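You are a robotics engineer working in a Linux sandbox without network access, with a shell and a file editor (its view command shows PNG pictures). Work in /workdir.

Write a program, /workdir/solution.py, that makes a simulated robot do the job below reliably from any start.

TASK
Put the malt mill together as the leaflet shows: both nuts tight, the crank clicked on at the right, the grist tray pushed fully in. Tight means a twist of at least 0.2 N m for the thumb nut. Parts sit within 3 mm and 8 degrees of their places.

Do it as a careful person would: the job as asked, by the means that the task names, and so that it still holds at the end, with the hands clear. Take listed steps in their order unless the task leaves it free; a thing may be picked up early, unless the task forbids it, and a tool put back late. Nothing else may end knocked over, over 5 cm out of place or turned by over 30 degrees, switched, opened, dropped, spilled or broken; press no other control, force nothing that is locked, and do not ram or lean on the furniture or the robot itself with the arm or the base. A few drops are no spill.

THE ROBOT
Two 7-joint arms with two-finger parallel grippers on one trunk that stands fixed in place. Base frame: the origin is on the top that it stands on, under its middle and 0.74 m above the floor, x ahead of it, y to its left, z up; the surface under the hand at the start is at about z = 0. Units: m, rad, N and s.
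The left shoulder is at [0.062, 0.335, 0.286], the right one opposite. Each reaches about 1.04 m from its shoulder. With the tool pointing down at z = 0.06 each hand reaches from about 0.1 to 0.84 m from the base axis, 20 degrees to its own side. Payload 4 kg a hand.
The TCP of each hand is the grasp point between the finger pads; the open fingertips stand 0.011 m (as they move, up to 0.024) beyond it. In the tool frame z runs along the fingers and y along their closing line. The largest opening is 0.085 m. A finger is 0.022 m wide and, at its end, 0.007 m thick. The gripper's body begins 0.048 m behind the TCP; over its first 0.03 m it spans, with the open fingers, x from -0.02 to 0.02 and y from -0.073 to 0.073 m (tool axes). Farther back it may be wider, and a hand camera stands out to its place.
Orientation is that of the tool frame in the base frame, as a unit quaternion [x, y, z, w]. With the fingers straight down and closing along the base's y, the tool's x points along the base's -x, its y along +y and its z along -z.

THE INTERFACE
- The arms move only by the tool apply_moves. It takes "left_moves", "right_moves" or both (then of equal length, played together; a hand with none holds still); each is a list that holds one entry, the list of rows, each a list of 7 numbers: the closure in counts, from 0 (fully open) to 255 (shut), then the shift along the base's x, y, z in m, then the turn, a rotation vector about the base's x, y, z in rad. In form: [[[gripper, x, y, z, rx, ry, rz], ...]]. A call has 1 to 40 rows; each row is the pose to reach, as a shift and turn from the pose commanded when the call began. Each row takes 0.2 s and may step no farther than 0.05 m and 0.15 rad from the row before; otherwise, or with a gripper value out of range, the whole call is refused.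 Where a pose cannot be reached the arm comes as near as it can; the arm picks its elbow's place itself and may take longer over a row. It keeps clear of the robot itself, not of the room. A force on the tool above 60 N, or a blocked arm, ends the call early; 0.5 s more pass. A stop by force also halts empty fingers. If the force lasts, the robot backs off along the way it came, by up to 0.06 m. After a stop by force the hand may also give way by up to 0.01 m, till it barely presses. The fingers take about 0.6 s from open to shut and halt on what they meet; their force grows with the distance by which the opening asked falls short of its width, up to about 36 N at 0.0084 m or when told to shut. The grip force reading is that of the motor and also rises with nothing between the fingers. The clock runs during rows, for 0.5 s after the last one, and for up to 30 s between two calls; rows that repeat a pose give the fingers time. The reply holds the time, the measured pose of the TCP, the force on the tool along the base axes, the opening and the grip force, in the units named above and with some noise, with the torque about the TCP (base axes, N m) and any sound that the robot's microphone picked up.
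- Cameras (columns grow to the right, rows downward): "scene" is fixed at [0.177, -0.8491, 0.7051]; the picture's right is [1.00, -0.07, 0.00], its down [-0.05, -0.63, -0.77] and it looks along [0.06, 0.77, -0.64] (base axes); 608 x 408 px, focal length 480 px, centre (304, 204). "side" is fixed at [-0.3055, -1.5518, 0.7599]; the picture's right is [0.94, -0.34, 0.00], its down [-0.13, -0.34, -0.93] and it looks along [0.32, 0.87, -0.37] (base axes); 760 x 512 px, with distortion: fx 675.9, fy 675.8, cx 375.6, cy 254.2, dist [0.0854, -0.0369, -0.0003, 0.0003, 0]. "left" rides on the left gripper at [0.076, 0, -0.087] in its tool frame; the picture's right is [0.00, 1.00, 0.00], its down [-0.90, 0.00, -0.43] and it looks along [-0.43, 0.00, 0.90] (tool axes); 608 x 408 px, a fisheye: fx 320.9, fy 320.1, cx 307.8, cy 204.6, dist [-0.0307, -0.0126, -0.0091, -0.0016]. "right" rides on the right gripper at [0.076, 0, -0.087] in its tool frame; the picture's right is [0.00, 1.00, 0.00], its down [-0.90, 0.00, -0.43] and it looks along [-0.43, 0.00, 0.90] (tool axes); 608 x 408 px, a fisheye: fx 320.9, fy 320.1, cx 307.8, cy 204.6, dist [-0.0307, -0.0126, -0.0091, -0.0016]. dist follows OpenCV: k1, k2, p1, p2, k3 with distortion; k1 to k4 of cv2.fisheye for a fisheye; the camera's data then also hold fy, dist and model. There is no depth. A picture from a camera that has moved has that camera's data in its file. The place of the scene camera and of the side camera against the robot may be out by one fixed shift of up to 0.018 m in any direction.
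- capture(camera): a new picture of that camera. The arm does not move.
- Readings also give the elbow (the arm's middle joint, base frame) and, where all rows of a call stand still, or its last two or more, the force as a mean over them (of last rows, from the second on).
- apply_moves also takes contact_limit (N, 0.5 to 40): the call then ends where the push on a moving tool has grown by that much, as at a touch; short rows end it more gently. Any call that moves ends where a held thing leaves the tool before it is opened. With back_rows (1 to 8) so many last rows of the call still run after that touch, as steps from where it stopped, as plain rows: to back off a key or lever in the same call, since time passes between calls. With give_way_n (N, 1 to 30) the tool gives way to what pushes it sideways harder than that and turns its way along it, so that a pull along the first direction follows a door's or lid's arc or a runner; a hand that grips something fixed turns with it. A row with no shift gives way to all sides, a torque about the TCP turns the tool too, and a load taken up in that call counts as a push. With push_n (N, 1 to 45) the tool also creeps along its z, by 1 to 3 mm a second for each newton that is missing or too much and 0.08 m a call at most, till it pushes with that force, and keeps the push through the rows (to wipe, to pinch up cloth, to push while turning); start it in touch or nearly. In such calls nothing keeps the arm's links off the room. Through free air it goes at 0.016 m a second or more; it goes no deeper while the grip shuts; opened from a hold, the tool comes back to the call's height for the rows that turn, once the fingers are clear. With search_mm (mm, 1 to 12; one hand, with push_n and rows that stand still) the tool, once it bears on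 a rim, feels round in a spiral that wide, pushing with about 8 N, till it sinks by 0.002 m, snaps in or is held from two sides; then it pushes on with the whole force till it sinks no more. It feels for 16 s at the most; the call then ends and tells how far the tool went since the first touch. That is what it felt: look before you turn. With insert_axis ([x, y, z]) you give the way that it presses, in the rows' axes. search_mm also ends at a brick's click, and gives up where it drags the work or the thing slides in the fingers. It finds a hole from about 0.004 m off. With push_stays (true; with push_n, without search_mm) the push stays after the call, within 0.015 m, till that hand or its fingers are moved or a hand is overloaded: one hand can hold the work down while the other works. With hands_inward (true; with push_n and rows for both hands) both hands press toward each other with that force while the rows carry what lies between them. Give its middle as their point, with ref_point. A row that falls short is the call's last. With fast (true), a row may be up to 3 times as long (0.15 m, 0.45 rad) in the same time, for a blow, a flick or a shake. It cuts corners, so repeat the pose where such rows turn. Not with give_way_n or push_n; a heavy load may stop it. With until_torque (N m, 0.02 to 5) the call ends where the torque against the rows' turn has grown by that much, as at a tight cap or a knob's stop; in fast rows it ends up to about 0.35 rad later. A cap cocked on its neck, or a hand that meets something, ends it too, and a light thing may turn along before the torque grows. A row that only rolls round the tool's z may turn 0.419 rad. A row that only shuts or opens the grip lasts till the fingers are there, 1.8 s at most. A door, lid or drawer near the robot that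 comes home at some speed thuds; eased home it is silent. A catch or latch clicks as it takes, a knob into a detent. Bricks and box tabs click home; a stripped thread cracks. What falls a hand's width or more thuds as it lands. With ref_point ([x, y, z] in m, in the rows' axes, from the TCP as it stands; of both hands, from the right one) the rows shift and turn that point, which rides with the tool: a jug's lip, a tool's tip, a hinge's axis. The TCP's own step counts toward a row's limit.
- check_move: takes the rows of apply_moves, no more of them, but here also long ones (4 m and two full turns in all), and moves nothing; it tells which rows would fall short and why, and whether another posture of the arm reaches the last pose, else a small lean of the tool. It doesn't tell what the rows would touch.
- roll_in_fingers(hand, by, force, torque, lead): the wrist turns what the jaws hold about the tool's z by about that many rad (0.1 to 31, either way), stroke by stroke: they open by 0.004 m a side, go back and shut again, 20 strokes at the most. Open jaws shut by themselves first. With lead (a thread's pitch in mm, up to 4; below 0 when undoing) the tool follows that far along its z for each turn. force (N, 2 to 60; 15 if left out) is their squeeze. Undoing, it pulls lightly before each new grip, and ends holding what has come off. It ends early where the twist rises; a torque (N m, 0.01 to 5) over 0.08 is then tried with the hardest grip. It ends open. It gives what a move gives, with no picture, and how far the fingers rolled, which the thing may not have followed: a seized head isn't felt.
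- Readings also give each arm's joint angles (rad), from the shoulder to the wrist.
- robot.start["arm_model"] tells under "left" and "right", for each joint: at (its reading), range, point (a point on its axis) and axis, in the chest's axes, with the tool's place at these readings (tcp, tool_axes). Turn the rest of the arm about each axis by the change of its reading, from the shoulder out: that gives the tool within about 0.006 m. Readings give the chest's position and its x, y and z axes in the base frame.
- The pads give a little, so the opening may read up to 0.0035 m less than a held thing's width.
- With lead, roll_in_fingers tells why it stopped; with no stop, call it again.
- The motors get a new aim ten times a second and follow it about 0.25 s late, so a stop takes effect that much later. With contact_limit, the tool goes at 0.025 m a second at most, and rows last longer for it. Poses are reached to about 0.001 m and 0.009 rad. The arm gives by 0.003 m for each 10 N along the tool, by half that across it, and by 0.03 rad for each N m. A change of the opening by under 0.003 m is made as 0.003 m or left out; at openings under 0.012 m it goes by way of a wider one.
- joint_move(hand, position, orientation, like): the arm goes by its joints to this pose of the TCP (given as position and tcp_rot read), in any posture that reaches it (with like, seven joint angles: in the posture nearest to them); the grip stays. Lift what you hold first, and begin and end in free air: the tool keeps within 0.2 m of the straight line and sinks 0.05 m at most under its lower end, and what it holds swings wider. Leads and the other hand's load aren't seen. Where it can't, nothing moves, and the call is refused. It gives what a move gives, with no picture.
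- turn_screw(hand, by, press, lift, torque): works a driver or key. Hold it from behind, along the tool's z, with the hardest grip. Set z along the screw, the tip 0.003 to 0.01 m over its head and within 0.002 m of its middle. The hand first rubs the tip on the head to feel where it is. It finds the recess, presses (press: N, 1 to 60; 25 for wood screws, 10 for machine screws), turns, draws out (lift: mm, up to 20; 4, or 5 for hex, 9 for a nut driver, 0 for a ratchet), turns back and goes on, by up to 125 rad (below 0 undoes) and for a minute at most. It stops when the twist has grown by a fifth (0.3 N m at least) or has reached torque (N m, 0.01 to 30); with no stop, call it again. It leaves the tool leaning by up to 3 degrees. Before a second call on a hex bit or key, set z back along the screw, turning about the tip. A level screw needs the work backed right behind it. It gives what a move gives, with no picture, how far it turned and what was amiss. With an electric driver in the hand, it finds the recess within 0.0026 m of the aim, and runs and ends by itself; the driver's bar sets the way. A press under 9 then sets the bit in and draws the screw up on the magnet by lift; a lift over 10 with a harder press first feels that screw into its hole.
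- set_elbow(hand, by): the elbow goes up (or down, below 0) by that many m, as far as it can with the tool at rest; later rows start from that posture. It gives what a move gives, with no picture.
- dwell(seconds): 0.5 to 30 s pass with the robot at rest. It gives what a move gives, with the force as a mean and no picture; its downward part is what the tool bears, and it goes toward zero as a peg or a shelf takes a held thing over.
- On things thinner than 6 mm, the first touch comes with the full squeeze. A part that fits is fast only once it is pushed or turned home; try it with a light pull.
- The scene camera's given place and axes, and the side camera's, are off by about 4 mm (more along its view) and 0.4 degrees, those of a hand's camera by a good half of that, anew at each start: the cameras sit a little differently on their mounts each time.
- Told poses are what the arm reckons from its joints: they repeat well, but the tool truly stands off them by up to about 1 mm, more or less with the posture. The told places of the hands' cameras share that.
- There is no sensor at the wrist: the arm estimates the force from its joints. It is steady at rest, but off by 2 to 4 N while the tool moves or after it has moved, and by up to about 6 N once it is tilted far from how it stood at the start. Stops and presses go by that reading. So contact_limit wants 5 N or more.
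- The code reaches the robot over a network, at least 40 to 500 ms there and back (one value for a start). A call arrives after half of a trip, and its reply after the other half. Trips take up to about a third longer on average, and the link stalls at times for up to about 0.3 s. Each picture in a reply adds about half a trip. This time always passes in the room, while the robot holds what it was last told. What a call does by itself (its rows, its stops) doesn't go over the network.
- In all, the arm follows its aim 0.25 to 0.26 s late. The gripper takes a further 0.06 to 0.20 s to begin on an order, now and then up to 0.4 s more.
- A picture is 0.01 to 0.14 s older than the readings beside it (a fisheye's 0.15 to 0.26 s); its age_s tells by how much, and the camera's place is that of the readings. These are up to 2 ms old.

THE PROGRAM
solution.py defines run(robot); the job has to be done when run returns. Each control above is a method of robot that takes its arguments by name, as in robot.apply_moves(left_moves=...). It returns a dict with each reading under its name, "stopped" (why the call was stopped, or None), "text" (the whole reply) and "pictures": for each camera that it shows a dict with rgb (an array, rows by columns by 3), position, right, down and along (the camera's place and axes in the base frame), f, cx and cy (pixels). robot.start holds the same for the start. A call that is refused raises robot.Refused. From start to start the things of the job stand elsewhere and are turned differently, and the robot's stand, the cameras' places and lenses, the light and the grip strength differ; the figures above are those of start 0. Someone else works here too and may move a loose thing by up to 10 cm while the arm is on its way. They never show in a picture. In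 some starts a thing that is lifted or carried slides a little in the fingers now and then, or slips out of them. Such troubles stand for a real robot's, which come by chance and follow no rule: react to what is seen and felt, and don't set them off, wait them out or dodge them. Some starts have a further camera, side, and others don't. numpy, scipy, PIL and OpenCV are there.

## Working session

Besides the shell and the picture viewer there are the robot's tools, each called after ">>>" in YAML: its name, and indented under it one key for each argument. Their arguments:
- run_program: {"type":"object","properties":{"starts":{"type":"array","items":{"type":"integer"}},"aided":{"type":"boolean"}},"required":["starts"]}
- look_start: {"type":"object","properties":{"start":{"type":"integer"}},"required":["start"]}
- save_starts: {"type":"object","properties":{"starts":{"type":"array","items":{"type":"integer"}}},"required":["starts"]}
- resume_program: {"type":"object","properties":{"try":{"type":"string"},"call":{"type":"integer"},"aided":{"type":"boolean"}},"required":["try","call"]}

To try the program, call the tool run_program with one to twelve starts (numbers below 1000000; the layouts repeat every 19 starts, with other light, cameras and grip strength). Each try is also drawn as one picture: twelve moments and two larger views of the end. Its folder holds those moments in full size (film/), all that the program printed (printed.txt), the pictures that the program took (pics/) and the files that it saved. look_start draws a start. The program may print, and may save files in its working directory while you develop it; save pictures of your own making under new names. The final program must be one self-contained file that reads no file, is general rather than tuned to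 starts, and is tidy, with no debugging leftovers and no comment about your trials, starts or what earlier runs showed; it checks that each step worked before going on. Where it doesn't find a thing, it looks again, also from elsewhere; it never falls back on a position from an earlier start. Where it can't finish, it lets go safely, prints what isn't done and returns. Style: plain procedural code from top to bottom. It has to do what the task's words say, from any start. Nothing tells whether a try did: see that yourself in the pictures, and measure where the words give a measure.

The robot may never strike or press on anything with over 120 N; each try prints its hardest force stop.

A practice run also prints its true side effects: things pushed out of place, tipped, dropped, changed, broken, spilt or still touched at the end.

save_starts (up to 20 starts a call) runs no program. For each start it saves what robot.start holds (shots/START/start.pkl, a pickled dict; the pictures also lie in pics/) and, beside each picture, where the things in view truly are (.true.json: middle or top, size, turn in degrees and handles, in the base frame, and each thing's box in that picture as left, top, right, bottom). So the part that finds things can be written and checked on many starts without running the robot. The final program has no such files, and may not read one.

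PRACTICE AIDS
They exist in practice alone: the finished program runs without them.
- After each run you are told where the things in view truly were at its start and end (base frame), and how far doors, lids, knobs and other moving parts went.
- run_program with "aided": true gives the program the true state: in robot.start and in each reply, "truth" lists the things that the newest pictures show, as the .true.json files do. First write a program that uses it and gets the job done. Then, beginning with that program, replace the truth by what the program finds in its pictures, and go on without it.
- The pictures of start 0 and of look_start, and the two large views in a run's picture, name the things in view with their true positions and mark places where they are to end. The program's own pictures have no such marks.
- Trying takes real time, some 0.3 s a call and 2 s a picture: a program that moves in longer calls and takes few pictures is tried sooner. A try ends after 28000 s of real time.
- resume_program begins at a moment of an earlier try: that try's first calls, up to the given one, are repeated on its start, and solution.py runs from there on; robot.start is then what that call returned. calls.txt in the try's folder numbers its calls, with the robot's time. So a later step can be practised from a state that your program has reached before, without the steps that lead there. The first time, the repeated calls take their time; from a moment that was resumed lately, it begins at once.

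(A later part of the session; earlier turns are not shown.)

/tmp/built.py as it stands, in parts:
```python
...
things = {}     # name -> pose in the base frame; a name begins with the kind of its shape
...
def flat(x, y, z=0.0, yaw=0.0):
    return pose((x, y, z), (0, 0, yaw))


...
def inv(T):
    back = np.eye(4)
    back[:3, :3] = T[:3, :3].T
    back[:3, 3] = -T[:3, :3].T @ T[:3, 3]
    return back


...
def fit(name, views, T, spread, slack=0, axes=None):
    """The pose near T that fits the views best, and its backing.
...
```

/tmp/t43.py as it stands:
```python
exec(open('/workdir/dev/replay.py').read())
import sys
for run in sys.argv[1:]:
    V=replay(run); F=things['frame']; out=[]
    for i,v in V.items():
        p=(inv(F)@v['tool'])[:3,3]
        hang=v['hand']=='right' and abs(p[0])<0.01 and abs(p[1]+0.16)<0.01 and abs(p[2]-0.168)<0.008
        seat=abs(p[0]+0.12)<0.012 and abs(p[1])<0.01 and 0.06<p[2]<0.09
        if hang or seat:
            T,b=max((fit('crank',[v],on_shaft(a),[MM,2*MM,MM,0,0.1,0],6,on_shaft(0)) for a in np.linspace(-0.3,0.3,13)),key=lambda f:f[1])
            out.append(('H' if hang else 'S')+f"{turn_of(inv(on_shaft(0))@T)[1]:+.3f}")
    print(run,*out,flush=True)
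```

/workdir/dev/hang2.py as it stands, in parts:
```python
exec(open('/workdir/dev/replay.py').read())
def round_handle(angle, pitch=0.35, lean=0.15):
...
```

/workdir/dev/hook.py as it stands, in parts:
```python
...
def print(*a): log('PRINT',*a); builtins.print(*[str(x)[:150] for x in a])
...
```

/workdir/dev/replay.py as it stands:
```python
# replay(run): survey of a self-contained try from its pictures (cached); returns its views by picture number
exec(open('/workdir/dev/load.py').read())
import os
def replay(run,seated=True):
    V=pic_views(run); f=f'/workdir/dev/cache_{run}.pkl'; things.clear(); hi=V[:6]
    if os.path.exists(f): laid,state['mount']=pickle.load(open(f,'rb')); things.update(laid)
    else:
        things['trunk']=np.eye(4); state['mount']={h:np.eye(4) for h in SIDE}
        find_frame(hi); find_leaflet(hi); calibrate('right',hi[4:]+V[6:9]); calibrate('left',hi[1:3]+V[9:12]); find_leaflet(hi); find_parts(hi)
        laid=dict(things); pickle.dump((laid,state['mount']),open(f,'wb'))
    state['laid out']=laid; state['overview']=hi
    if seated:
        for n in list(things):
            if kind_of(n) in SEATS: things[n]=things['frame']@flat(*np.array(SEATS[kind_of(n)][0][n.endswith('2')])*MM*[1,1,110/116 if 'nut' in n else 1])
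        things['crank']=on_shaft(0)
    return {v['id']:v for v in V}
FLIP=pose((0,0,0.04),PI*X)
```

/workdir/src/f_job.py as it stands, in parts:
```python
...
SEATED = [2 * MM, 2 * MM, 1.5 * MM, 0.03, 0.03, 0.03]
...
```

```bash
cd /workdir; cat > /tmp/t50.py <<'E'
exec(open('/workdir/dev/replay.py').read())
V=replay('052_start307'); F=things['frame']
goal=F@flat(0.021,0,0.068)
for i,v in V.items():
    p=(inv(F)@v['tool'])[:3,3]
    if np.hypot(p[0],p[1])<0.06 and 0.12<p[2]<0.23:
        T,b=fit('plate',[v],goal,SEATED,8)
        print(i,v['hand'],p.round(3),round(b,2),((inv(goal)@T)[:3,3]*1000).round(1))
E
python3 /tmp/t50.py
```

```text
47 right [0.016 0.    0.175] 0.0 [0. 0. 0.]
51 right [-0.006 -0.012  0.176] 0.11 [ 1.1 -0.5 -0. ]
55 right [-0.006  0.012  0.176] 0.06 [ 2.3  0.8 -0. ]
66 left [0.015 0.    0.174] 0.0 [0. 0. 0.]
70 left [-0.006  0.012  0.176] 0.11 [ 0.9 -0.4 -0. ]
74 left [-0.006 -0.014  0.175] 0.09 [ 0.6  0.5 -0.1]
88 left [-0.    -0.     0.147] 0.24 [-0.3  0.3 -0.2]
97 left [-0.     0.002  0.176] 0.3 [-1.6  1.6 -0.6]
113 left [0.02  0.002 0.178] 0.21 [-0.3  1.   0.2]
122 left [0.021 0.    0.202] 0.58 [ 0.2 -0.  -0.2]
142 right [0.001 0.039 0.163] 0.62 [ 0.7 -1.   0. ]
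151 right [0.001 0.025 0.189] 0.6 [ 0.7 -0.5 -0.4]
164 right [ 0.    -0.05   0.162] 0.52 [-0.5 -0.3  0.1]
190 left [-0.02   0.04   0.167] 0.0 [0. 0. 0.]
199 left [-0.021  0.04   0.213] 0.66 [-0.   1.1 -0.5]
201 left [-0.021  0.042  0.204] 0.66 [ 0.2  0.7 -0.5]
249 left [-0.022  0.041  0.208] 0.63 [ 0.4 -0.2  0.2]
262 left [-0.021 -0.04   0.167] 0.8 [-0.5  0.5  0.1]
270 left [-0.022 -0.043  0.213] 0.0 [0. 0. 0.]
272 left [-0.021 -0.038  0.203] 0.64 [ 0.2 -0.1 -0.2]
318 left [-0.022 -0.039  0.207] 0.6 [0.2 0.5 0.1]
```

>>> run_program:
  starts: [315,316,317,318,320,321,322,350,290,292,295,297]

```text
start 315: the program ran to its end; ended at 942 s after 447 calls; force stops 0; side effects: none; picture: runs/053_start315/film.png
truly, at the start (base frame, m): fluted roller middle [0.446, -0.291, 0.023], turned 180.0 degrees; crush plate middle [0.265, -0.16, 0.032], turned -90.0 degrees; bearing cap middle [0.266, -0.073, 0.006], turned 22.0 degrees; bearing cap middle [0.269, 0.329, 0.006], turned 95.0 degrees; hopper middle [0.544, 0.323, 0.042], turned -121.0 degrees; finger guard middle [0.298, 0.159, 0.014], turned -79.0 degrees; grist tray middle [0.328, -0.327, 0.02], turned 90.0 degrees; thumb nut middle [0.145, 0.135, 0.007], turned -45.0 degrees; thumb nut middle [0.144, -0.012, 0.007], turned 174.0 degrees; crank middle [0.355, -0.144, 0.011], turned 20.0 degrees; leaflet middle [0.613, -0.055, 0.133], turned -91.0 degrees; drilled pipe middle [0.392, -0.494, 0.017], turned -90.0 degrees
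truly, at the end (base frame, m): fluted roller middle [0.397, -0.041, 0.092], turned 180.0 degrees; crush plate middle [0.418, -0.03, 0.096], turned -90.0 degrees; bearing cap middle [0.397, -0.07, 0.104], turned 90.0 degrees; bearing cap middle [0.398, 0.01, 0.104], turned -90.0 degrees; hopper middle [0.418, -0.03, 0.152], turned 90.0 degrees; finger guard middle [0.417, -0.03, 0.188], turned -90.0 degrees; grist tray middle [0.385, -0.03, 0.024], turned -90.0 degrees; thumb nut middle [0.376, -0.07, 0.117], turned -88.0 degrees; thumb nut middle [0.376, 0.01, 0.117], turned 69.0 degrees; crank middle [0.397, -0.118, 0.062], turned 0.0 degrees; stop end middle [0.27, -0.595, 0.019], turned -90.0 degrees; stop end middle [0.27, -0.545, 0.019], turned -90.0 degrees; stop end middle [0.27, -0.495, 0.019], turned -90.0 degrees; drilled pipe middle [0.392, -0.594, 0.017], turned -90.0 degrees; drilled pipe middle [0.392, -0.544, 0.017], turned -90.0 degrees; drilled pipe middle [0.392, -0.494, 0.017], turned -90.0 degrees
nut 1: the fingers did not close on it as they should
The mill is put together.

start 316: the program ran to its end; ended at 935 s after 434 calls; force stops 0; side effects: none; picture: runs/053_start316/film.png
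truly, at the start (base frame, m): fluted roller middle [0.396, -0.241, 0.023], turned 180.0 degrees; crush plate middle [0.215, -0.11, 0.032], turned -90.0 degrees; bearing cap middle [0.084, 0.175, 0.006], turned -137.0 degrees; bearing cap middle [0.241, 0.038, 0.006], turned -96.0 degrees; hopper middle [0.443, 0.32, 0.042], turned 137.0 degrees; finger guard middle [0.284, 0.382, 0.014], turned -176.0 degrees; grist tray middle [0.301, -0.335, 0.02], turned 85.0 degrees; thumb nut middle [0.263, 0.225, 0.007], turned 105.0 degrees; thumb nut middle [0.394, 0.167, 0.007], turned -13.0 degrees; crank middle [0.224, -0.226, 0.011], turned -16.0 degrees; leaflet middle [0.557, -0.045, 0.133], turned -89.0 degrees; drilled pipe middle [0.342, -0.444, 0.017], turned -90.0 degrees
truly, at the end (base frame, m): fluted roller middle [0.347, 0.009, 0.092], turned -180.0 degrees; crush plate middle [0.368, 0.02, 0.096], turned -90.0 degrees; bearing cap middle [0.347, -0.02, 0.104], turned -90.0 degrees; bearing cap middle [0.347, 0.059, 0.104], turned -90.0 degrees; hopper middle [0.367, 0.02, 0.152], turned 90.0 degrees; finger guard middle [0.367, 0.021, 0.188], turned 90.0 degrees; grist tray middle [0.335, 0.021, 0.024], turned -90.0 degrees; thumb nut middle [0.326, 0.06, 0.117], turned 59.0 degrees; thumb nut middle [0.326, -0.02, 0.117], turned 157.0 degrees; crank middle [0.349, -0.067, 0.062], turned 1.0 degrees; stop end middle [0.22, -0.545, 0.019], turned -90.0 degrees; drilled pipe middle [0.342, -0.544, 0.017], turned -90.0 degrees; stop end middle [0.22, -0.495, 0.019], turned -90.0 degrees; drilled pipe middle [0.342, -0.494, 0.017], turned -90.0 degrees; stop end middle [0.22, -0.445, 0.019], turned -90.0 degrees; four-way tee middle [0.382, -0.72, 0.022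], turned -90.0 degrees
crank: the fingers did not close on it as they should
The mill is put together.

start 317: the program ran to its end; ended at 881 s after 391 calls; force stops 0; side effects: none; picture: runs/053_start317/film.png
truly, at the start (base frame, m): fluted roller middle [0.446, -0.291, 0.023], turned 180.0 degrees; crush plate middle [0.265, -0.16, 0.032], turned -90.0 degrees; bearing cap middle [0.293, 0.076, 0.006], turned 155.0 degrees; bearing cap middle [0.143, -0.015, 0.006], turned -150.0 degrees; hopper middle [0.433, 0.32, 0.042], turned 111.0 degrees; finger guard middle [0.165, 0.217, 0.014], turned 165.0 degrees; grist tray middle [0.321, -0.404, 0.02], turned -175.0 degrees; thumb nut middle [0.325, 0.166, 0.007], turned -10.0 degrees; thumb nut middle [0.43, 0.098, 0.007], turned 105.0 degrees; crank middle [0.233, -0.274, 0.011], turned 31.0 degrees; leaflet middle [0.622, 0.036, 0.133], turned -88.0 degrees; drilled pipe middle [0.392, -0.494, 0.017], turned -90.0 degrees; drilled pipe middle [0.392, -0.544, 0.017], turned -90.0 degrees; stop end middle [0.27, -0.495, 0.019], turned -90.0 degrees; drilled pipe middle [0.392, -0.594, 0.017], turned -90.0 degrees; stop end middle [0.27, -0.545, 0.019], turned -90.0 degrees
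truly, at the end (base frame, m): fluted roller middle [0.397, -0.04, 0.092], turned 180.0 degrees; bearing cap middle [0.397, 0.01, 0.104], turned -90.0 degrees; bearing cap middle [0.397, -0.071, 0.104], turned 90.0 degrees; hopper middle [0.419, -0.03, 0.152], turned -90.0 degrees; finger guard middle [0.418, -0.03, 0.188], turned 90.0 degrees; grist tray middle [0.384, -0.029, 0.024], turned -91.0 degrees; thumb nut middle [0.376, -0.07, 0.117], turned 164.0 degrees; thumb nut middle [0.376, 0.01, 0.117], turned 61.0 degrees; crank middle [0.397, -0.117, 0.062], turned 1.0 degrees; stop end middle [0.27, -0.595, 0.019], turned -90.0 degrees; stop end middle [0.27, -0.545, 0.019], turned -90.0 degrees; stop end middle [0.27, -0.495, 0.019], turned -90.0 degrees; drilled pipe middle [0.392, -0.594, 0.017], turned -90.0 degrees; drilled pipe middle [0.392, -0.544, 0.017], turned -90.0 degrees; drilled pipe middle [0.392, -0.494, 0.017], turned -90.0 degrees; four-way tee middle [0.431, -0.77, 0.022], turned -90.0 degrees
The mill is put together.

start 318: the program ran to its end; ended at 977 s after 374 calls; force stops 0; side effects: none; picture: runs/053_start318/film.png
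truly, at the start (base frame, m): fluted roller middle [0.446, -0.191, 0.023], turned 180.0 degrees; crush plate middle [0.265, -0.06, 0.032], turned -90.0 degrees; bearing cap middle [0.275, 0.093, 0.006], turned 23.0 degrees; bearing cap middle [0.443, -0.067, 0.006], turned -149.0 degrees; hopper middle [0.544, 0.43, 0.042], turned 8.0 degrees; finger guard middle [0.118, 0.158, 0.014], turned -162.0 degrees; grist tray middle [0.247, -0.301, 0.02], turned 147.0 degrees; thumb nut middle [0.321, 0.282, 0.007], turned 83.0 degrees; thumb nut middle [0.347, 0.209, 0.007], turned -58.0 degrees; crank middle [0.324, -0.162, 0.011], turned 17.0 degrees; leaflet middle [0.626, 0.052, 0.133], turned -92.0 degrees; drilled pipe middle [0.392, -0.394, 0.017], turned -90.0 degrees
truly, at the end (base frame, m): fluted roller middle [0.397, 0.06, 0.092], turned -180.0 degrees; crush plate middle [0.418, 0.07, 0.096], turned 90.0 degrees; bearing cap middle [0.397, 0.029, 0.104], turned 90.0 degrees; bearing cap middle [0.397, 0.11, 0.104], turned 90.0 degrees; hopper middle [0.418, 0.069, 0.152], turned -90.0 degrees; finger guard middle [0.419, 0.068, 0.188], turned 90.0 degrees; grist tray middle [0.385, 0.069, 0.024], turned -90.0 degrees; thumb nut middle [0.376, 0.03, 0.117], turned -52.0 degrees; thumb nut middle [0.376, 0.11, 0.117], turned -112.0 degrees; crank middle [0.398, -0.017, 0.062], turned 1.0 degrees; stop end middle [0.27, -0.495, 0.019], turned -90.0 degrees; stop end middle [0.27, -0.445, 0.019], turned -90.0 degrees; drilled pipe middle [0.392, -0.494, 0.017], turned -90.0 degrees; four-way tee middle [0.432, -0.67, 0.022], turned -90.0 degrees; stop end middle [0.27, -0.395, 0.019], turned -90.0 degrees; drilled pipe middle [0.392, -0.444, 0.017], turned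 -90.0 degrees
The mill is put together.

start 320: the program ran to its end; ended at 994 s after 398 calls; force stops 0; side effects: none; picture: runs/053_start320/film.png
truly, at the start (base frame, m): fluted roller middle [0.446, -0.291, 0.023], turned 180.0 degrees; crush plate middle [0.265, -0.16, 0.032], turned -90.0 degrees; bearing cap middle [0.484, 0.178, 0.006], turned 84.0 degrees; bearing cap middle [0.231, -0.085, 0.006], turned 4.0 degrees; hopper middle [0.339, 0.288, 0.042], turned -4.0 degrees; finger guard middle [0.203, 0.104, 0.014], turned -7.0 degrees; grist tray middle [0.203, -0.382, 0.02], turned -85.0 degrees; thumb nut middle [0.277, 0.022, 0.007], turned -57.0 degrees; thumb nut middle [0.302, -0.037, 0.007], turned 0.0 degrees; crank middle [0.297, -0.273, 0.011], turned 5.0 degrees; leaflet middle [0.591, -0.118, 0.133], turned -87.0 degrees
truly, at the end (base frame, m): fluted roller middle [0.397, -0.04, 0.092], turned -180.0 degrees; crush plate middle [0.418, -0.03, 0.096], turned -90.0 degrees; bearing cap middle [0.397, -0.07, 0.104], turned 90.0 degrees; bearing cap middle [0.397, 0.009, 0.104], turned 90.0 degrees; hopper middle [0.418, -0.03, 0.152], turned 90.0 degrees; finger guard middle [0.418, -0.031, 0.188], turned 90.0 degrees; grist tray middle [0.385, -0.029, 0.024], turned -90.0 degrees; thumb nut middle [0.376, 0.01, 0.117], turned -100.0 degrees; thumb nut middle [0.376, -0.07, 0.117], turned 1.0 degrees; crank middle [0.398, -0.117, 0.062], turned 1.0 degrees; stop end middle [0.27, -0.595, 0.019], turned -90.0 degrees; stop end middle [0.27, -0.545, 0.019], turned -90.0 degrees; stop end middle [0.27, -0.495, 0.019], turned -90.0 degrees; drilled pipe middle [0.392, -0.594, 0.017], turned -90.0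 degrees; drilled pipe middle [0.392, -0.544, 0.017], turned -90.0 degrees; drilled pipe middle [0.392, -0.494, 0.017], turned -90.0 degrees
The mill is put together.

start 321: the program ran to its end; ended at 871 s after 388 calls; force stops 0; side effects: none; picture: runs/053_start321/film.png
truly, at the start (base frame, m): fluted roller middle [0.446, -0.291, 0.023], turned 180.0 degrees; crush plate middle [0.265, -0.16, 0.032], turned -90.0 degrees; bearing cap middle [0.258, 0.04, 0.006], turned -18.0 degrees; bearing cap middle [0.412, -0.168, 0.006], turned -8.0 degrees; hopper middle [0.515, 0.263, 0.042], turned 129.0 degrees; finger guard middle [0.178, 0.164, 0.014], turned 160.0 degrees; grist tray middle [0.273, -0.396, 0.02], turned 127.0 degrees; thumb nut middle [0.224, -0.025, 0.007], turned -38.0 degrees; thumb nut middle [0.357, 0.074, 0.007], turned 9.0 degrees; crank middle [0.182, -0.23, 0.011], turned 34.0 degrees; drilled pipe middle [0.392, -0.494, 0.017], turned -90.0 degrees; drilled pipe middle [0.392, -0.544, 0.017], turned -90.0 degrees; leaflet middle [0.612, -0.043, 0.133], turned -90.0 degrees; stop end middle [0.27, -0.495, 0.019], turned -90.0 degrees; drilled pipe middle [0.392, -0.594, 0.017], turned -90.0 degrees; stop end middle [0.27, -0.545, 0.019], turned -90.0 degrees
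truly, at the end (base frame, m): fluted roller middle [0.397, -0.04, 0.092], turned -180.0 degrees; crush plate middle [0.418, -0.03, 0.096], turned -90.0 degrees; bearing cap middle [0.397, 0.01, 0.104], turned 90.0 degrees; bearing cap middle [0.397, -0.07, 0.104], turned -90.0 degrees; hopper middle [0.418, -0.03, 0.152], turned -90.0 degrees; finger guard middle [0.418, -0.03, 0.188], turned 90.0 degrees; grist tray middle [0.385, -0.029, 0.024], turned -90.0 degrees; thumb nut middle [0.376, -0.07, 0.117], turned -85.0 degrees; thumb nut middle [0.376, 0.01, 0.117], turned 178.0 degrees; crank middle [0.398, -0.117, 0.062], turned 1.0 degrees; stop end middle [0.27, -0.595, 0.019], turned -90.0 degrees; stop end middle [0.27, -0.545, 0.019], turned -90.0 degrees; stop end middle [0.27, -0.495, 0.019], turned -90.0 degrees; drilled pipe middle [0.392, -0.594, 0.017], turned -90.0 degrees; drilled pipe middle [0.392, -0.544, 0.017], turned -90.0 degrees; drilled pipe middle [0.392, -0.494, 0.017], turned -90.0 degrees
The mill is put together.

start 322: the program ran to its end; ended at 1439 s after 594 calls; force stops 0; side effects: none; picture: runs/053_start322/film.png
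truly, at the start (base frame, m): fluted roller middle [0.396, -0.341, 0.023], turned 180.0 degrees; crush plate middle [0.215, -0.21, 0.032], turned -90.0 degrees; bearing cap middle [0.17, -0.116, 0.006], turned -74.0 degrees; bearing cap middle [0.354, -0.21, 0.006], turned -14.0 degrees; hopper middle [0.473, 0.253, 0.042], turned 120.0 degrees; finger guard middle [0.296, 0.112, 0.014], turned 102.0 degrees; grist tray middle [0.339, -0.451, 0.02], turned -88.0 degrees; thumb nut middle [0.229, -0.035, 0.007], turned -178.0 degrees; thumb nut middle [0.201, 0.061, 0.007], turned -169.0 degrees; crank middle [0.25, -0.32, 0.011], turned 9.0 degrees; leaflet middle [0.571, -0.103, 0.133], turned -91.0 degrees; drilled pipe middle [0.342, -0.544, 0.017], turned -90.0 degrees; drilled pipe middle [0.342, -0.594, 0.017], turned -90.0 degrees; drilled pipe middle [0.342, -0.644, 0.017], turned -90.0 degrees; stop end middle [0.22, -0.545, 0.019], turned -90.0 degrees; stop end middle [0.22, -0.595, 0.019], turned -90.0 degrees
truly, at the end (base frame, m): fluted roller middle [0.347, -0.091, 0.092], turned 180.0 degrees; crush plate middle [0.368, -0.08, 0.096], turned -90.0 degrees; bearing cap middle [0.347, -0.041, 0.104], turned -90.0 degrees; bearing cap middle [0.347, -0.12, 0.104], turned -90.0 degrees; hopper middle [0.367, -0.08, 0.152], turned 90.0 degrees; finger guard middle [0.366, -0.081, 0.188], turned 90.0 degrees; grist tray middle [0.335, -0.081, 0.024], turned -90.0 degrees; thumb nut middle [0.326, -0.04, 0.117], turned 133.0 degrees; thumb nut middle [0.326, -0.12, 0.117], turned 144.0 degrees; crank middle [0.346, -0.168, 0.062], turned 171.0 degrees; stop end middle [0.22, -0.595, 0.019], turned -90.0 degrees; stop end middle [0.22, -0.645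, 0.019], turned -90.0 degrees; stop end middle [0.22, -0.545, 0.019], turned -90.0 degrees; drilled pipe middle [0.342, -0.594, 0.017], turned -90.0 degrees; drilled pipe middle [0.342, -0.644, 0.017], turned -90.0 degrees; drilled pipe middle [0.342, -0.544, 0.017], turned -90.0 degrees
hopper: the fingers met something on their way down
tray: it slipped out of the fingers
tray: it is not where it was
tray: it slipped out of the fingers
The mill is put together.

start 350: the program ran to its end; ended at 1000 s after 460 calls; force stops 0; side effects: none; picture: runs/053_start350/film.png
truly, at the start (base frame, m): fluted roller middle [0.346, -0.241, 0.023], turned 180.0 degrees; crush plate middle [0.165, -0.11, 0.032], turned -90.0 degrees; bearing cap middle [0.131, 0.016, 0.006], turned 71.0 degrees; bearing cap middle [0.263, -0.11, 0.006], turned 95.0 degrees; hopper middle [0.285, 0.32, 0.042], turned -179.0 degrees; finger guard middle [0.315, 0.213, 0.014], turned 175.0 degrees; grist tray middle [0.281, -0.366, 0.02], turned -92.0 degrees; thumb nut middle [0.191, 0.164, 0.007], turned 42.0 degrees; thumb nut middle [0.16, 0.078, 0.007], turned -142.0 degrees; crank middle [0.245, -0.218, 0.011], turned -21.0 degrees; leaflet middle [0.514, 0.001, 0.133], turned -91.0 degrees; drilled pipe middle [0.292, -0.444, 0.017], turned -90.0 degrees; drilled pipe middle [0.292, -0.494, 0.017], turned -90.0 degrees; drilled pipe middle [0.292, -0.544, 0.017], turned -90.0 degrees; stop end middle [0.17, -0.445, 0.019], turned -90.0 degrees
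truly, at the end (base frame, m): fluted roller middle [0.297, 0.01, 0.092], turned -180.0 degrees; crush plate middle [0.318, 0.02, 0.096], turned -90.0 degrees; bearing cap middle [0.297, -0.02, 0.104], turned 90.0 degrees; bearing cap middle [0.297, 0.06, 0.104], turned 90.0 degrees; hopper middle [0.318, 0.02, 0.152], turned -91.0 degrees; finger guard middle [0.319, 0.021, 0.188], turned 89.0 degrees; grist tray middle [0.284, 0.019, 0.024], turned -89.0 degrees; thumb nut middle [0.276, -0.02, 0.117], turned -4.0 degrees; thumb nut middle [0.276, 0.06, 0.117], turned 74.0 degrees; crank middle [0.297, -0.067, 0.062], turned 1.0 degrees; drilled pipe middle [0.292, -0.544, 0.017], turned -90.0 degrees; stop end middle [0.17, -0.545, 0.019], turned -90.0 degrees; drilled pipe middle [0.292, -0.494, 0.017], turned -90.0 degrees; stop end middle [0.17, -0.495, 0.019], turned -90.0 degrees; four-way tee middle [0.331, -0.72, 0.022], turned -90.0 degrees; drilled pipe middle [0.292, -0.444, 0.017], turned -90.0 degrees
crank: the right hand has no clear way
The mill is put together.

start 290: the program ran to its end; ended at 791 s after 363 calls; force stops 0; side effects: none; picture: runs/053_start290/film.png
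truly, at the start (base frame, m): fluted roller middle [0.446, -0.191, 0.023], turned 180.0 degrees; crush plate middle [0.265, -0.06, 0.032], turned -90.0 degrees; bearing cap middle [0.252, 0.063, 0.006], turned -64.0 degrees; bearing cap middle [0.309, 0.143, 0.006], turned 145.0 degrees; hopper middle [0.424, 0.394, 0.042], turned 118.0 degrees; finger guard middle [0.189, 0.316, 0.014], turned -46.0 degrees; grist tray middle [0.251, -0.206, 0.02], turned 106.0 degrees; thumb nut middle [0.303, 0.245, 0.007], turned 168.0 degrees; thumb nut middle [0.454, 0.174, 0.007], turned 70.0 degrees; crank middle [0.396, -0.046, 0.011], turned 8.0 degrees; leaflet middle [0.614, 0.127, 0.133], turned -90.0 degrees
truly, at the end (base frame, m): fluted roller middle [0.397, 0.06, 0.092], turned 180.0 degrees; crush plate middle [0.418, 0.07, 0.096], turned 90.0 degrees; bearing cap middle [0.397, 0.11, 0.104], turned 90.0 degrees; bearing cap middle [0.397, 0.03, 0.104], turned 90.0 degrees; hopper middle [0.418, 0.07, 0.152], turned -90.0 degrees; finger guard middle [0.418, 0.07, 0.188], turned -90.0 degrees; grist tray middle [0.385, 0.069, 0.024], turned -90.0 degrees; thumb nut middle [0.376, 0.11, 0.117], turned 124.0 degrees; thumb nut middle [0.376, 0.03, 0.117], turned -140.0 degrees; crank middle [0.397, -0.017, 0.062], turned 177.0 degrees; stop end middle [0.27, -0.495, 0.019], turned -90.0 degrees; stop end middle [0.27, -0.445, 0.019], turned -90.0 degrees; drilled pipe middle [0.392, -0.494, 0.017], turned -90.0 degrees; four-way tee middle [0.431, -0.67, 0.022], turned -90.0 degrees; stop end middle [0.27, -0.395, 0.019], turned -90.0 degrees; drilled pipe middle [0.392, -0.444, 0.017], turned -90.0 degrees
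The mill is put together.

start 292: the program ran to its end; ended at 936 s after 433 calls; force stops 0; side effects: none; picture: runs/053_start292/film.png
truly, at the start (base frame, m): fluted roller middle [0.396, -0.241, 0.023], turned 180.0 degrees; crush plate middle [0.215, -0.11, 0.032], turned -90.0 degrees; bearing cap middle [0.161, 0.303, 0.006], turned -96.0 degrees; bearing cap middle [0.271, 0.142, 0.006], turned -167.0 degrees; hopper middle [0.491, 0.362, 0.042], turned -39.0 degrees; finger guard middle [0.159, 0.027, 0.014], turned -111.0 degrees; grist tray middle [0.174, -0.34, 0.02], turned -175.0 degrees; thumb nut middle [0.415, 0.131, 0.007], turned 142.0 degrees; thumb nut middle [0.339, 0.145, 0.007], turned -142.0 degrees; crank middle [0.313, -0.105, 0.011], turned 36.0 degrees; leaflet middle [0.578, 0.016, 0.133], turned -89.0 degrees; drilled pipe middle [0.342, -0.444, 0.017], turned -90.0 degrees
truly, at the end (base frame, m): fluted roller middle [0.347, 0.009, 0.092], turned -180.0 degrees; crush plate middle [0.368, 0.02, 0.096], turned -90.0 degrees; bearing cap middle [0.347, -0.02, 0.104], turned -90.0 degrees; bearing cap middle [0.347, 0.059, 0.104], turned -90.0 degrees; hopper middle [0.368, 0.019, 0.152], turned 90.0 degrees; finger guard middle [0.368, 0.019, 0.188], turned -90.0 degrees; grist tray middle [0.335, 0.019, 0.024], turned -90.0 degrees; thumb nut middle [0.326, -0.02, 0.117], turned 89.0 degrees; thumb nut middle [0.326, 0.06, 0.117], turned 175.0 degrees; crank middle [0.349, -0.067, 0.062], turned 0.0 degrees; stop end middle [0.22, -0.545, 0.019], turned -90.0 degrees; drilled pipe middle [0.342, -0.544, 0.017], turned -90.0 degrees; stop end middle [0.22, -0.495, 0.019], turned -90.0 degrees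; drilled pipe middle [0.342, -0.494, 0.017], turned -90.0 degrees; stop end middle [0.22, -0.445, 0.019], turned -90.0 degrees; drilled pipe middle [0.342, -0.444, 0.017], turned -90.0 degrees
nut 2: the fingers did not close on it as they should
The mill is put together.

start 295: the program ran to its end; ended at 1183 s after 516 calls; force stops 0; side effects: none; picture: runs/053_start295/film.png
truly, at the start (base frame, m): fluted roller middle [0.396, -0.341, 0.023], turned 180.0 degrees; crush plate middle [0.215, -0.21, 0.032], turned -90.0 degrees; bearing cap middle [0.234, 0.322, 0.006], turned -8.0 degrees; bearing cap middle [0.284, -0.031, 0.006], turned 163.0 degrees; hopper middle [0.362, 0.167, 0.042], turned -106.0 degrees; finger guard middle [0.187, 0.09, 0.014], turned -93.0 degrees; grist tray middle [0.525, -0.379, 0.02], turned 172.0 degrees; thumb nut middle [0.403, 0.023, 0.007], turned 149.0 degrees; thumb nut middle [0.207, -0.079, 0.007], turned -155.0 degrees; crank middle [0.286, -0.314, 0.011], turned -39.0 degrees; leaflet middle [0.563, -0.045, 0.133], turned -95.0 degrees; drilled pipe middle [0.342, -0.544, 0.017], turned -90.0 degrees; drilled pipe middle [0.342, -0.594, 0.017], turned -90.0 degrees; drilled pipe middle [0.342, -0.644, 0.017], turned -90.0 degrees; stop end middle [0.22, -0.545, 0.019], turned -90.0 degrees; stop end middle [0.22, -0.595, 0.019], turned -90.0 degrees
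truly, at the end (base frame, m): fluted roller middle [0.347, -0.09, 0.092], turned -180.0 degrees; crush plate middle [0.368, -0.08, 0.096], turned -90.0 degrees; bearing cap middle [0.347, -0.04, 0.104], turned 90.0 degrees; bearing cap middle [0.347, -0.12, 0.104], turned 90.0 degrees; hopper middle [0.368, -0.08, 0.152], turned -90.0 degrees; finger guard middle [0.367, -0.08, 0.188], turned -90.0 degrees; grist tray middle [0.335, -0.081, 0.024], turned -90.0 degrees; thumb nut middle [0.326, -0.12, 0.117], turned 103.0 degrees; thumb nut middle [0.326, -0.04, 0.117], turned 153.0 degrees; crank middle [0.348, -0.167, 0.062], turned 1.0 degrees; stop end middle [0.22, -0.595, 0.019], turned -90.0 degrees; stop end middle [0.22, -0.645, 0.019], turned -90.0 degrees; stop end middle [0.22, -0.545, 0.019], turned -90.0 degrees; drilled pipe middle [0.342, -0.594, 0.017], turned -90.0 degrees; drilled pipe middle [0.342, -0.644, 0.017], turned -90.0 degrees; drilled pipe middle [0.342, -0.544, 0.017], turned -90.0 degrees
crank: the right hand has no clear way
tray: it slipped out of the fingers
The mill is put together.

start 297: the program ran to its end; ended at 1132 s after 521 calls; force stops 0; side effects: none; picture: runs/053_start297/film.png
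truly, at the start (base frame, m): fluted roller middle [0.396, -0.241, 0.023], turned 180.0 degrees; crush plate middle [0.215, -0.11, 0.032], turned -90.0 degrees; bearing cap middle [0.084, 0.175, 0.006], turned -137.0 degrees; bearing cap middle [0.241, 0.038, 0.006], turned -96.0 degrees; hopper middle [0.443, 0.32, 0.042], turned 137.0 degrees; finger guard middle [0.284, 0.382, 0.014], turned -176.0 degrees; grist tray middle [0.301, -0.335, 0.02], turned 85.0 degrees; thumb nut middle [0.263, 0.225, 0.007], turned 105.0 degrees; thumb nut middle [0.394, 0.167, 0.007], turned -13.0 degrees; crank middle [0.224, -0.226, 0.011], turned -16.0 degrees; leaflet middle [0.557, -0.045, 0.133], turned -89.0 degrees; drilled pipe middle [0.342, -0.444, 0.017], turned -90.0 degrees
truly, at the end (base frame, m): fluted roller middle [0.347, 0.01, 0.092], turned -180.0 degrees; crush plate middle [0.368, 0.02, 0.096], turned -90.0 degrees; bearing cap middle [0.347, -0.02, 0.104], turned -90.0 degrees; bearing cap middle [0.347, 0.06, 0.104], turned -90.0 degrees; hopper middle [0.368, 0.021, 0.152], turned 90.0 degrees; finger guard middle [0.368, 0.02, 0.188], turned 90.0 degrees; grist tray middle [0.334, 0.02, 0.024], turned -90.0 degrees; thumb nut middle [0.326, 0.06, 0.117], turned 58.0 degrees; thumb nut middle [0.326, -0.02, 0.117], turned 101.0 degrees; crank middle [0.348, -0.067, 0.062], turned 1.0 degrees; stop end middle [0.22, -0.545, 0.019], turned -90.0 degrees; drilled pipe middle [0.342, -0.544, 0.017], turned -90.0 degrees; stop end middle [0.22, -0.495, 0.019], turned -90.0 degrees; drilled pipe middle [0.342, -0.494, 0.017], turned -90.0 degrees; stop end middle [0.22, -0.445, 0.019], turned -90.0 degrees; drilled pipe middle [0.342, -0.444, 0.017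], turned -90.0 degrees
nut 2: it slipped out of the fingers
tray: it slipped out of the fingers
The mill is put together.
```

```bash
cd /workdir; sed -i "s/052_start307/053_start317/" /tmp/t50.py; python3 /tmp/t50.py | tail -8; timeout 500 python3 /tmp/t43.py 053_start315 053_start316 053_start317 053_start318 053_start320 053_start321 053_start322 053_start350 053_start290 053_start292 053_start295 053_start297
```

```text
185 right [-0.021  0.038  0.167] 0.0 [0. 0. 0.]
194 right [-0.022  0.034  0.213] 0.64 [-0.1 -0.6  0.2]
196 right [-0.021  0.039  0.203] 0.61 [ 0.3 -0.9  0.1]
242 right [-0.024  0.038  0.206] 0.57 [ 0.3 -1.1  0.3]
254 right [-0.021 -0.041  0.166] 0.0 [0. 0. 0.]
262 right [-0.021 -0.039  0.213] 0.62 [ 0.2 -1.1 -0.2]
264 right [-0.021 -0.041  0.203] 0.52 [-0.3 -1.4 -0.7]
308 right [-0.023 -0.042  0.207] 0.73 [0.3 0.  0.1]
053_start315 H+0.197 H-0.069 H-0.022 S-0.025 H-0.022
053_start316 H+0.065 H-0.038 S-0.032 H-0.040
053_start317 H-0.009 S-0.005 H-0.009
053_start318 H+0.230 H-0.033 S-0.033 H-0.030
053_start320 H+0.196 H-0.015 S-0.034 H-0.018
053_start321 H+0.183 H-0.012 S-0.008 H-0.017
053_start322 H+0.156 H-0.045 S-0.061 H-0.044 H+0.004
053_start350 H+0.155 H-0.010 S-0.020 H-0.014
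053_start290 H+0.004 S+0.005 H+0.009
053_start292 H+0.190 H-0.044 S-0.034 H-0.043
053_start295 H+0.195 H-0.036 S-0.027 H-0.037
053_start297 H+0.224 H-0.030 S-0.021 H-0.030
```

```bash
cd /workdir; cat dev/replay.py | head -40; tail -95 runs/053_start350/calls.txt | cut -c1-170
```

```text
# replay(run): survey of a self-contained try from its pictures (cached); returns its views by picture number
exec(open('/workdir/dev/load.py').read())
import os
def replay(run,seated=True):
    V=pic_views(run); f=f'/workdir/dev/cache_{run}.pkl'; things.clear(); hi=V[:6]
    if os.path.exists(f): laid,state['mount']=pickle.load(open(f,'rb')); things.update(laid)
    else:
        things['trunk']=np.eye(4); state['mount']={h:np.eye(4) for h in SIDE}
        find_frame(hi); find_leaflet(hi); calibrate('right',hi[4:]+V[6:9]); calibrate('left',hi[1:3]+V[9:12]); find_leaflet(hi); find_parts(hi)
        laid=dict(things); pickle.dump((laid,state['mount']),open(f,'wb'))
    state['laid out']=laid; state['overview']=hi
    if seated:
        for n in list(things):
            if kind_of(n) in SEATS: things[n]=things['frame']@flat(*np.array(SEATS[kind_of(n)][0][n.endswith('2')])*MM*[1,1,110/116 if 'nut' in n else 1])
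        things['crank']=on_shaft(0)
    return {v['id']:v for v in V}
FLIP=pose((0,0,0.04),PI*X)
366 808.3 s apply_moves
367 808.4 s check_move
368 809.2 s check_move
369 819.7 s apply_moves
370 819.8 s capture
371 821.4 s apply_moves
372 823.0 s apply_moves
373 825.8 s apply_moves
374 827.1 s apply_moves
375 828.7 s apply_moves
376 835.6 s apply_moves
377 835.9 s capture
378 837.3 s apply_moves
379 838.3 s apply_moves
380 839.4 s apply_moves
381 842.0 s apply_moves
382 843.7 s apply_moves
383 845.1 s apply_moves
384 846.9 s apply_moves
385 848.3 s apply_moves
386 853.9 s apply_moves
387 855.7 s apply_moves
388 855.9 s capture
389 857.7 s apply_moves
390 859.5 s apply_moves
391 863.0 s apply_moves
392 864.2 s apply_moves
393 866.0 s apply_moves
394 867.3 s apply_moves
395 869.1 s apply_moves
396 870.6 s apply_moves
397 872.4 s apply_moves
398 872.5 s capture
399 876.5 s check_move
400 876.8 s check_move
401 878.6 s check_move
402 878.9 s check_move
403 880.5 s check_move
404 880.8 s check_move
405 882.1 s check_move
406 882.5 s check_move
407 885.2 s check_move
408 885.6 s check_move
409 892.6 s apply_moves
410 894.3 s apply_moves
411 894.4 s capture
412 896.1 s apply_moves
413 897.7 s apply_moves
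414 900.6 s apply_moves
415 901.8 s apply_moves
416 903.4 s apply_moves
417 911.9 s apply_moves
418 912.1 s capture
419 913.6 s apply_moves
420 914.6 s apply_moves
421 915.6 s apply_moves
422 918.4 s apply_moves
423 919.4 s apply_moves
424 921.5 s apply_moves
425 921.7 s check_move
426 922.1 s check_move
427 924.6 s apply_moves
428 928.9 s apply_moves
429 929.1 s capture
430 930.6 s apply_moves
431 932.2 s apply_moves
432 935.1 s apply_moves
433 936.3 s apply_moves
434 937.9 s apply_moves
435 944.3 s apply_moves
436 944.4 s capture
437 945.8 s apply_moves
438 946.8 s apply_moves
439 950.6 s apply_moves
440 952.4 s apply_moves
441 953.5 s apply_moves
442 955.4 s apply_moves
443 956.6 s apply_moves
444 959.5 s apply_moves
445 962.8 s apply_moves
446 964.7 s apply_moves
447 966.1 s apply_moves
448 966.2 s capture
449 972.8 s apply_moves
450 977.0 s apply_moves
451 977.1 s capture
452 978.2 s check_move
453 983.7 s apply_moves
454 987.7 s apply_moves
455 987.8 s capture
456 993.6 s apply_moves
457 996.2 s apply_moves
458 997.3 s apply_moves
459 998.5 s joint_move
460 999.6 s apply_moves
```

View /workdir/runs/053_start322/film.png

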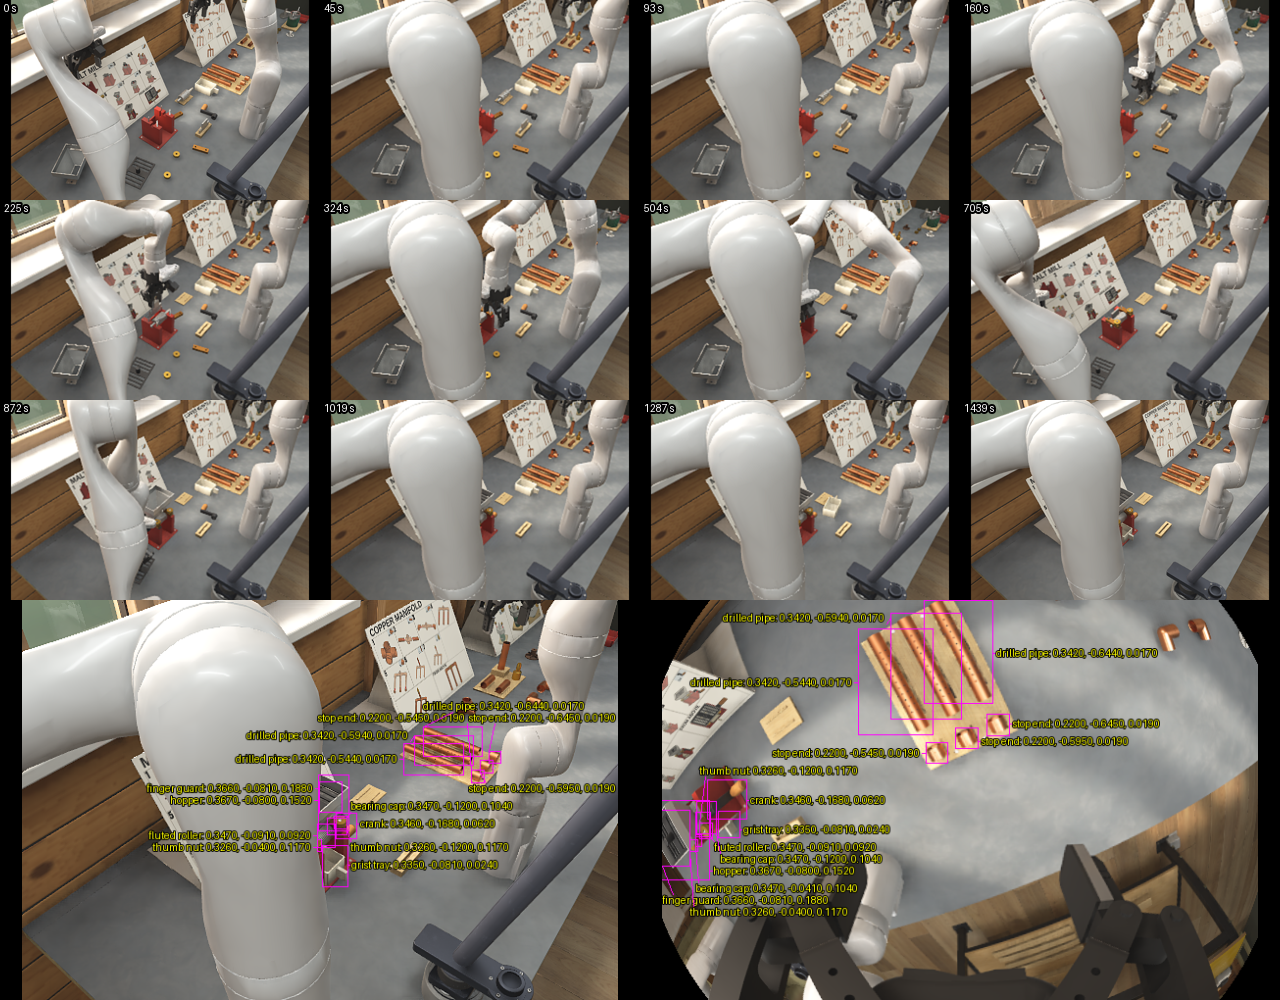

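```bash
cd /workdir; cmp solution.py runs/053_start297/solution.py && cmp solution.py runs/052_start304/solution.py && echo "solution.py is the file that was tried"; python3 -m py_compile solution.py && wc -l solution.py; grep -nE "open\(|pickle|np\.load|imread|imwrite|truth|time\.sleep|exec\(|TODO|DEBUG" solution.py; grep -nE "^(import|from) " solution.py; grep -n "print(" solution.py; awk 'length>120' solution.py | wc -l; grep -niE "#.*(start [0-9]|trial|earlier run|tried)" solution.py; sed -n 325,366p runs/053_start350/calls.txt | awk '{printf "%s:%s ",$1,$4}'; echo; grep -c . runs/05[23]_start*/printed.txt; grep -l "slipped" runs/05[23]_start*/printed.txt | wc -l
```

```text
solution.py is the file that was tried
1619 solution.py
7:from functools import lru_cache
8:from heapq import heappop, heappush
9:from itertools import islice, product
11:import cv2
12:import numpy as np
13:from scipy.spatial import ConvexHull
14:from scipy.spatial.transform import Rotation
1588:            print(f"{name}: {trouble}")
1598:            print(trouble)
1616:        print(trouble)
1619:    print(f"Not done: {missing}" if undone else "The mill is put together.")
0
325:apply_moves 326:capture 327:apply_moves 328:apply_moves 329:apply_moves 330:apply_moves 331:apply_moves 332:check_move 333:apply_moves 334:capture 335:check_move 336:apply_moves 337:capture 338:check_move 339:apply_moves 340:capture 341:apply_moves 342:apply_moves 343:joint_move 344:apply_moves 345:check_move 346:apply_moves 347:capture 348:check_move 349:apply_moves 350:capture 351:check_move 352:apply_moves 353:capture 354:check_move 355:apply_moves 356:capture 357:check_move 358:apply_moves 359:capture 360:check_move 361:apply_moves 362:capture 363:apply_moves 364:apply_moves 365:joint_move 366:apply_moves 
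runs/052_start304/printed.txt:1
runs/052_start305/printed.txt:3
runs/052_start306/printed.txt:1
runs/052_start307/printed.txt:1
runs/052_start308/printed.txt:1
runs/052_start309/printed.txt:4
runs/052_start310/printed.txt:1
runs/052_start311/printed.txt:3
runs/052_start313/printed.txt:2
runs/052_start314/printed.txt:3
runs/052_start319/printed.txt:1
runs/052_start331/printed.txt:1
runs/053_start290/printed.txt:1
runs/053_start292/printed.txt:2
runs/053_start295/printed.txt:3
runs/053_start297/printed.txt:3
runs/053_start315/printed.txt:2
runs/053_start316/printed.txt:2
runs/053_start317/printed.txt:1
runs/053_start318/printed.txt:1
runs/053_start320/printed.txt:1
runs/053_start321/printed.txt:1
runs/053_start322/printed.txt:5
runs/053_start350/printed.txt:2
8
```

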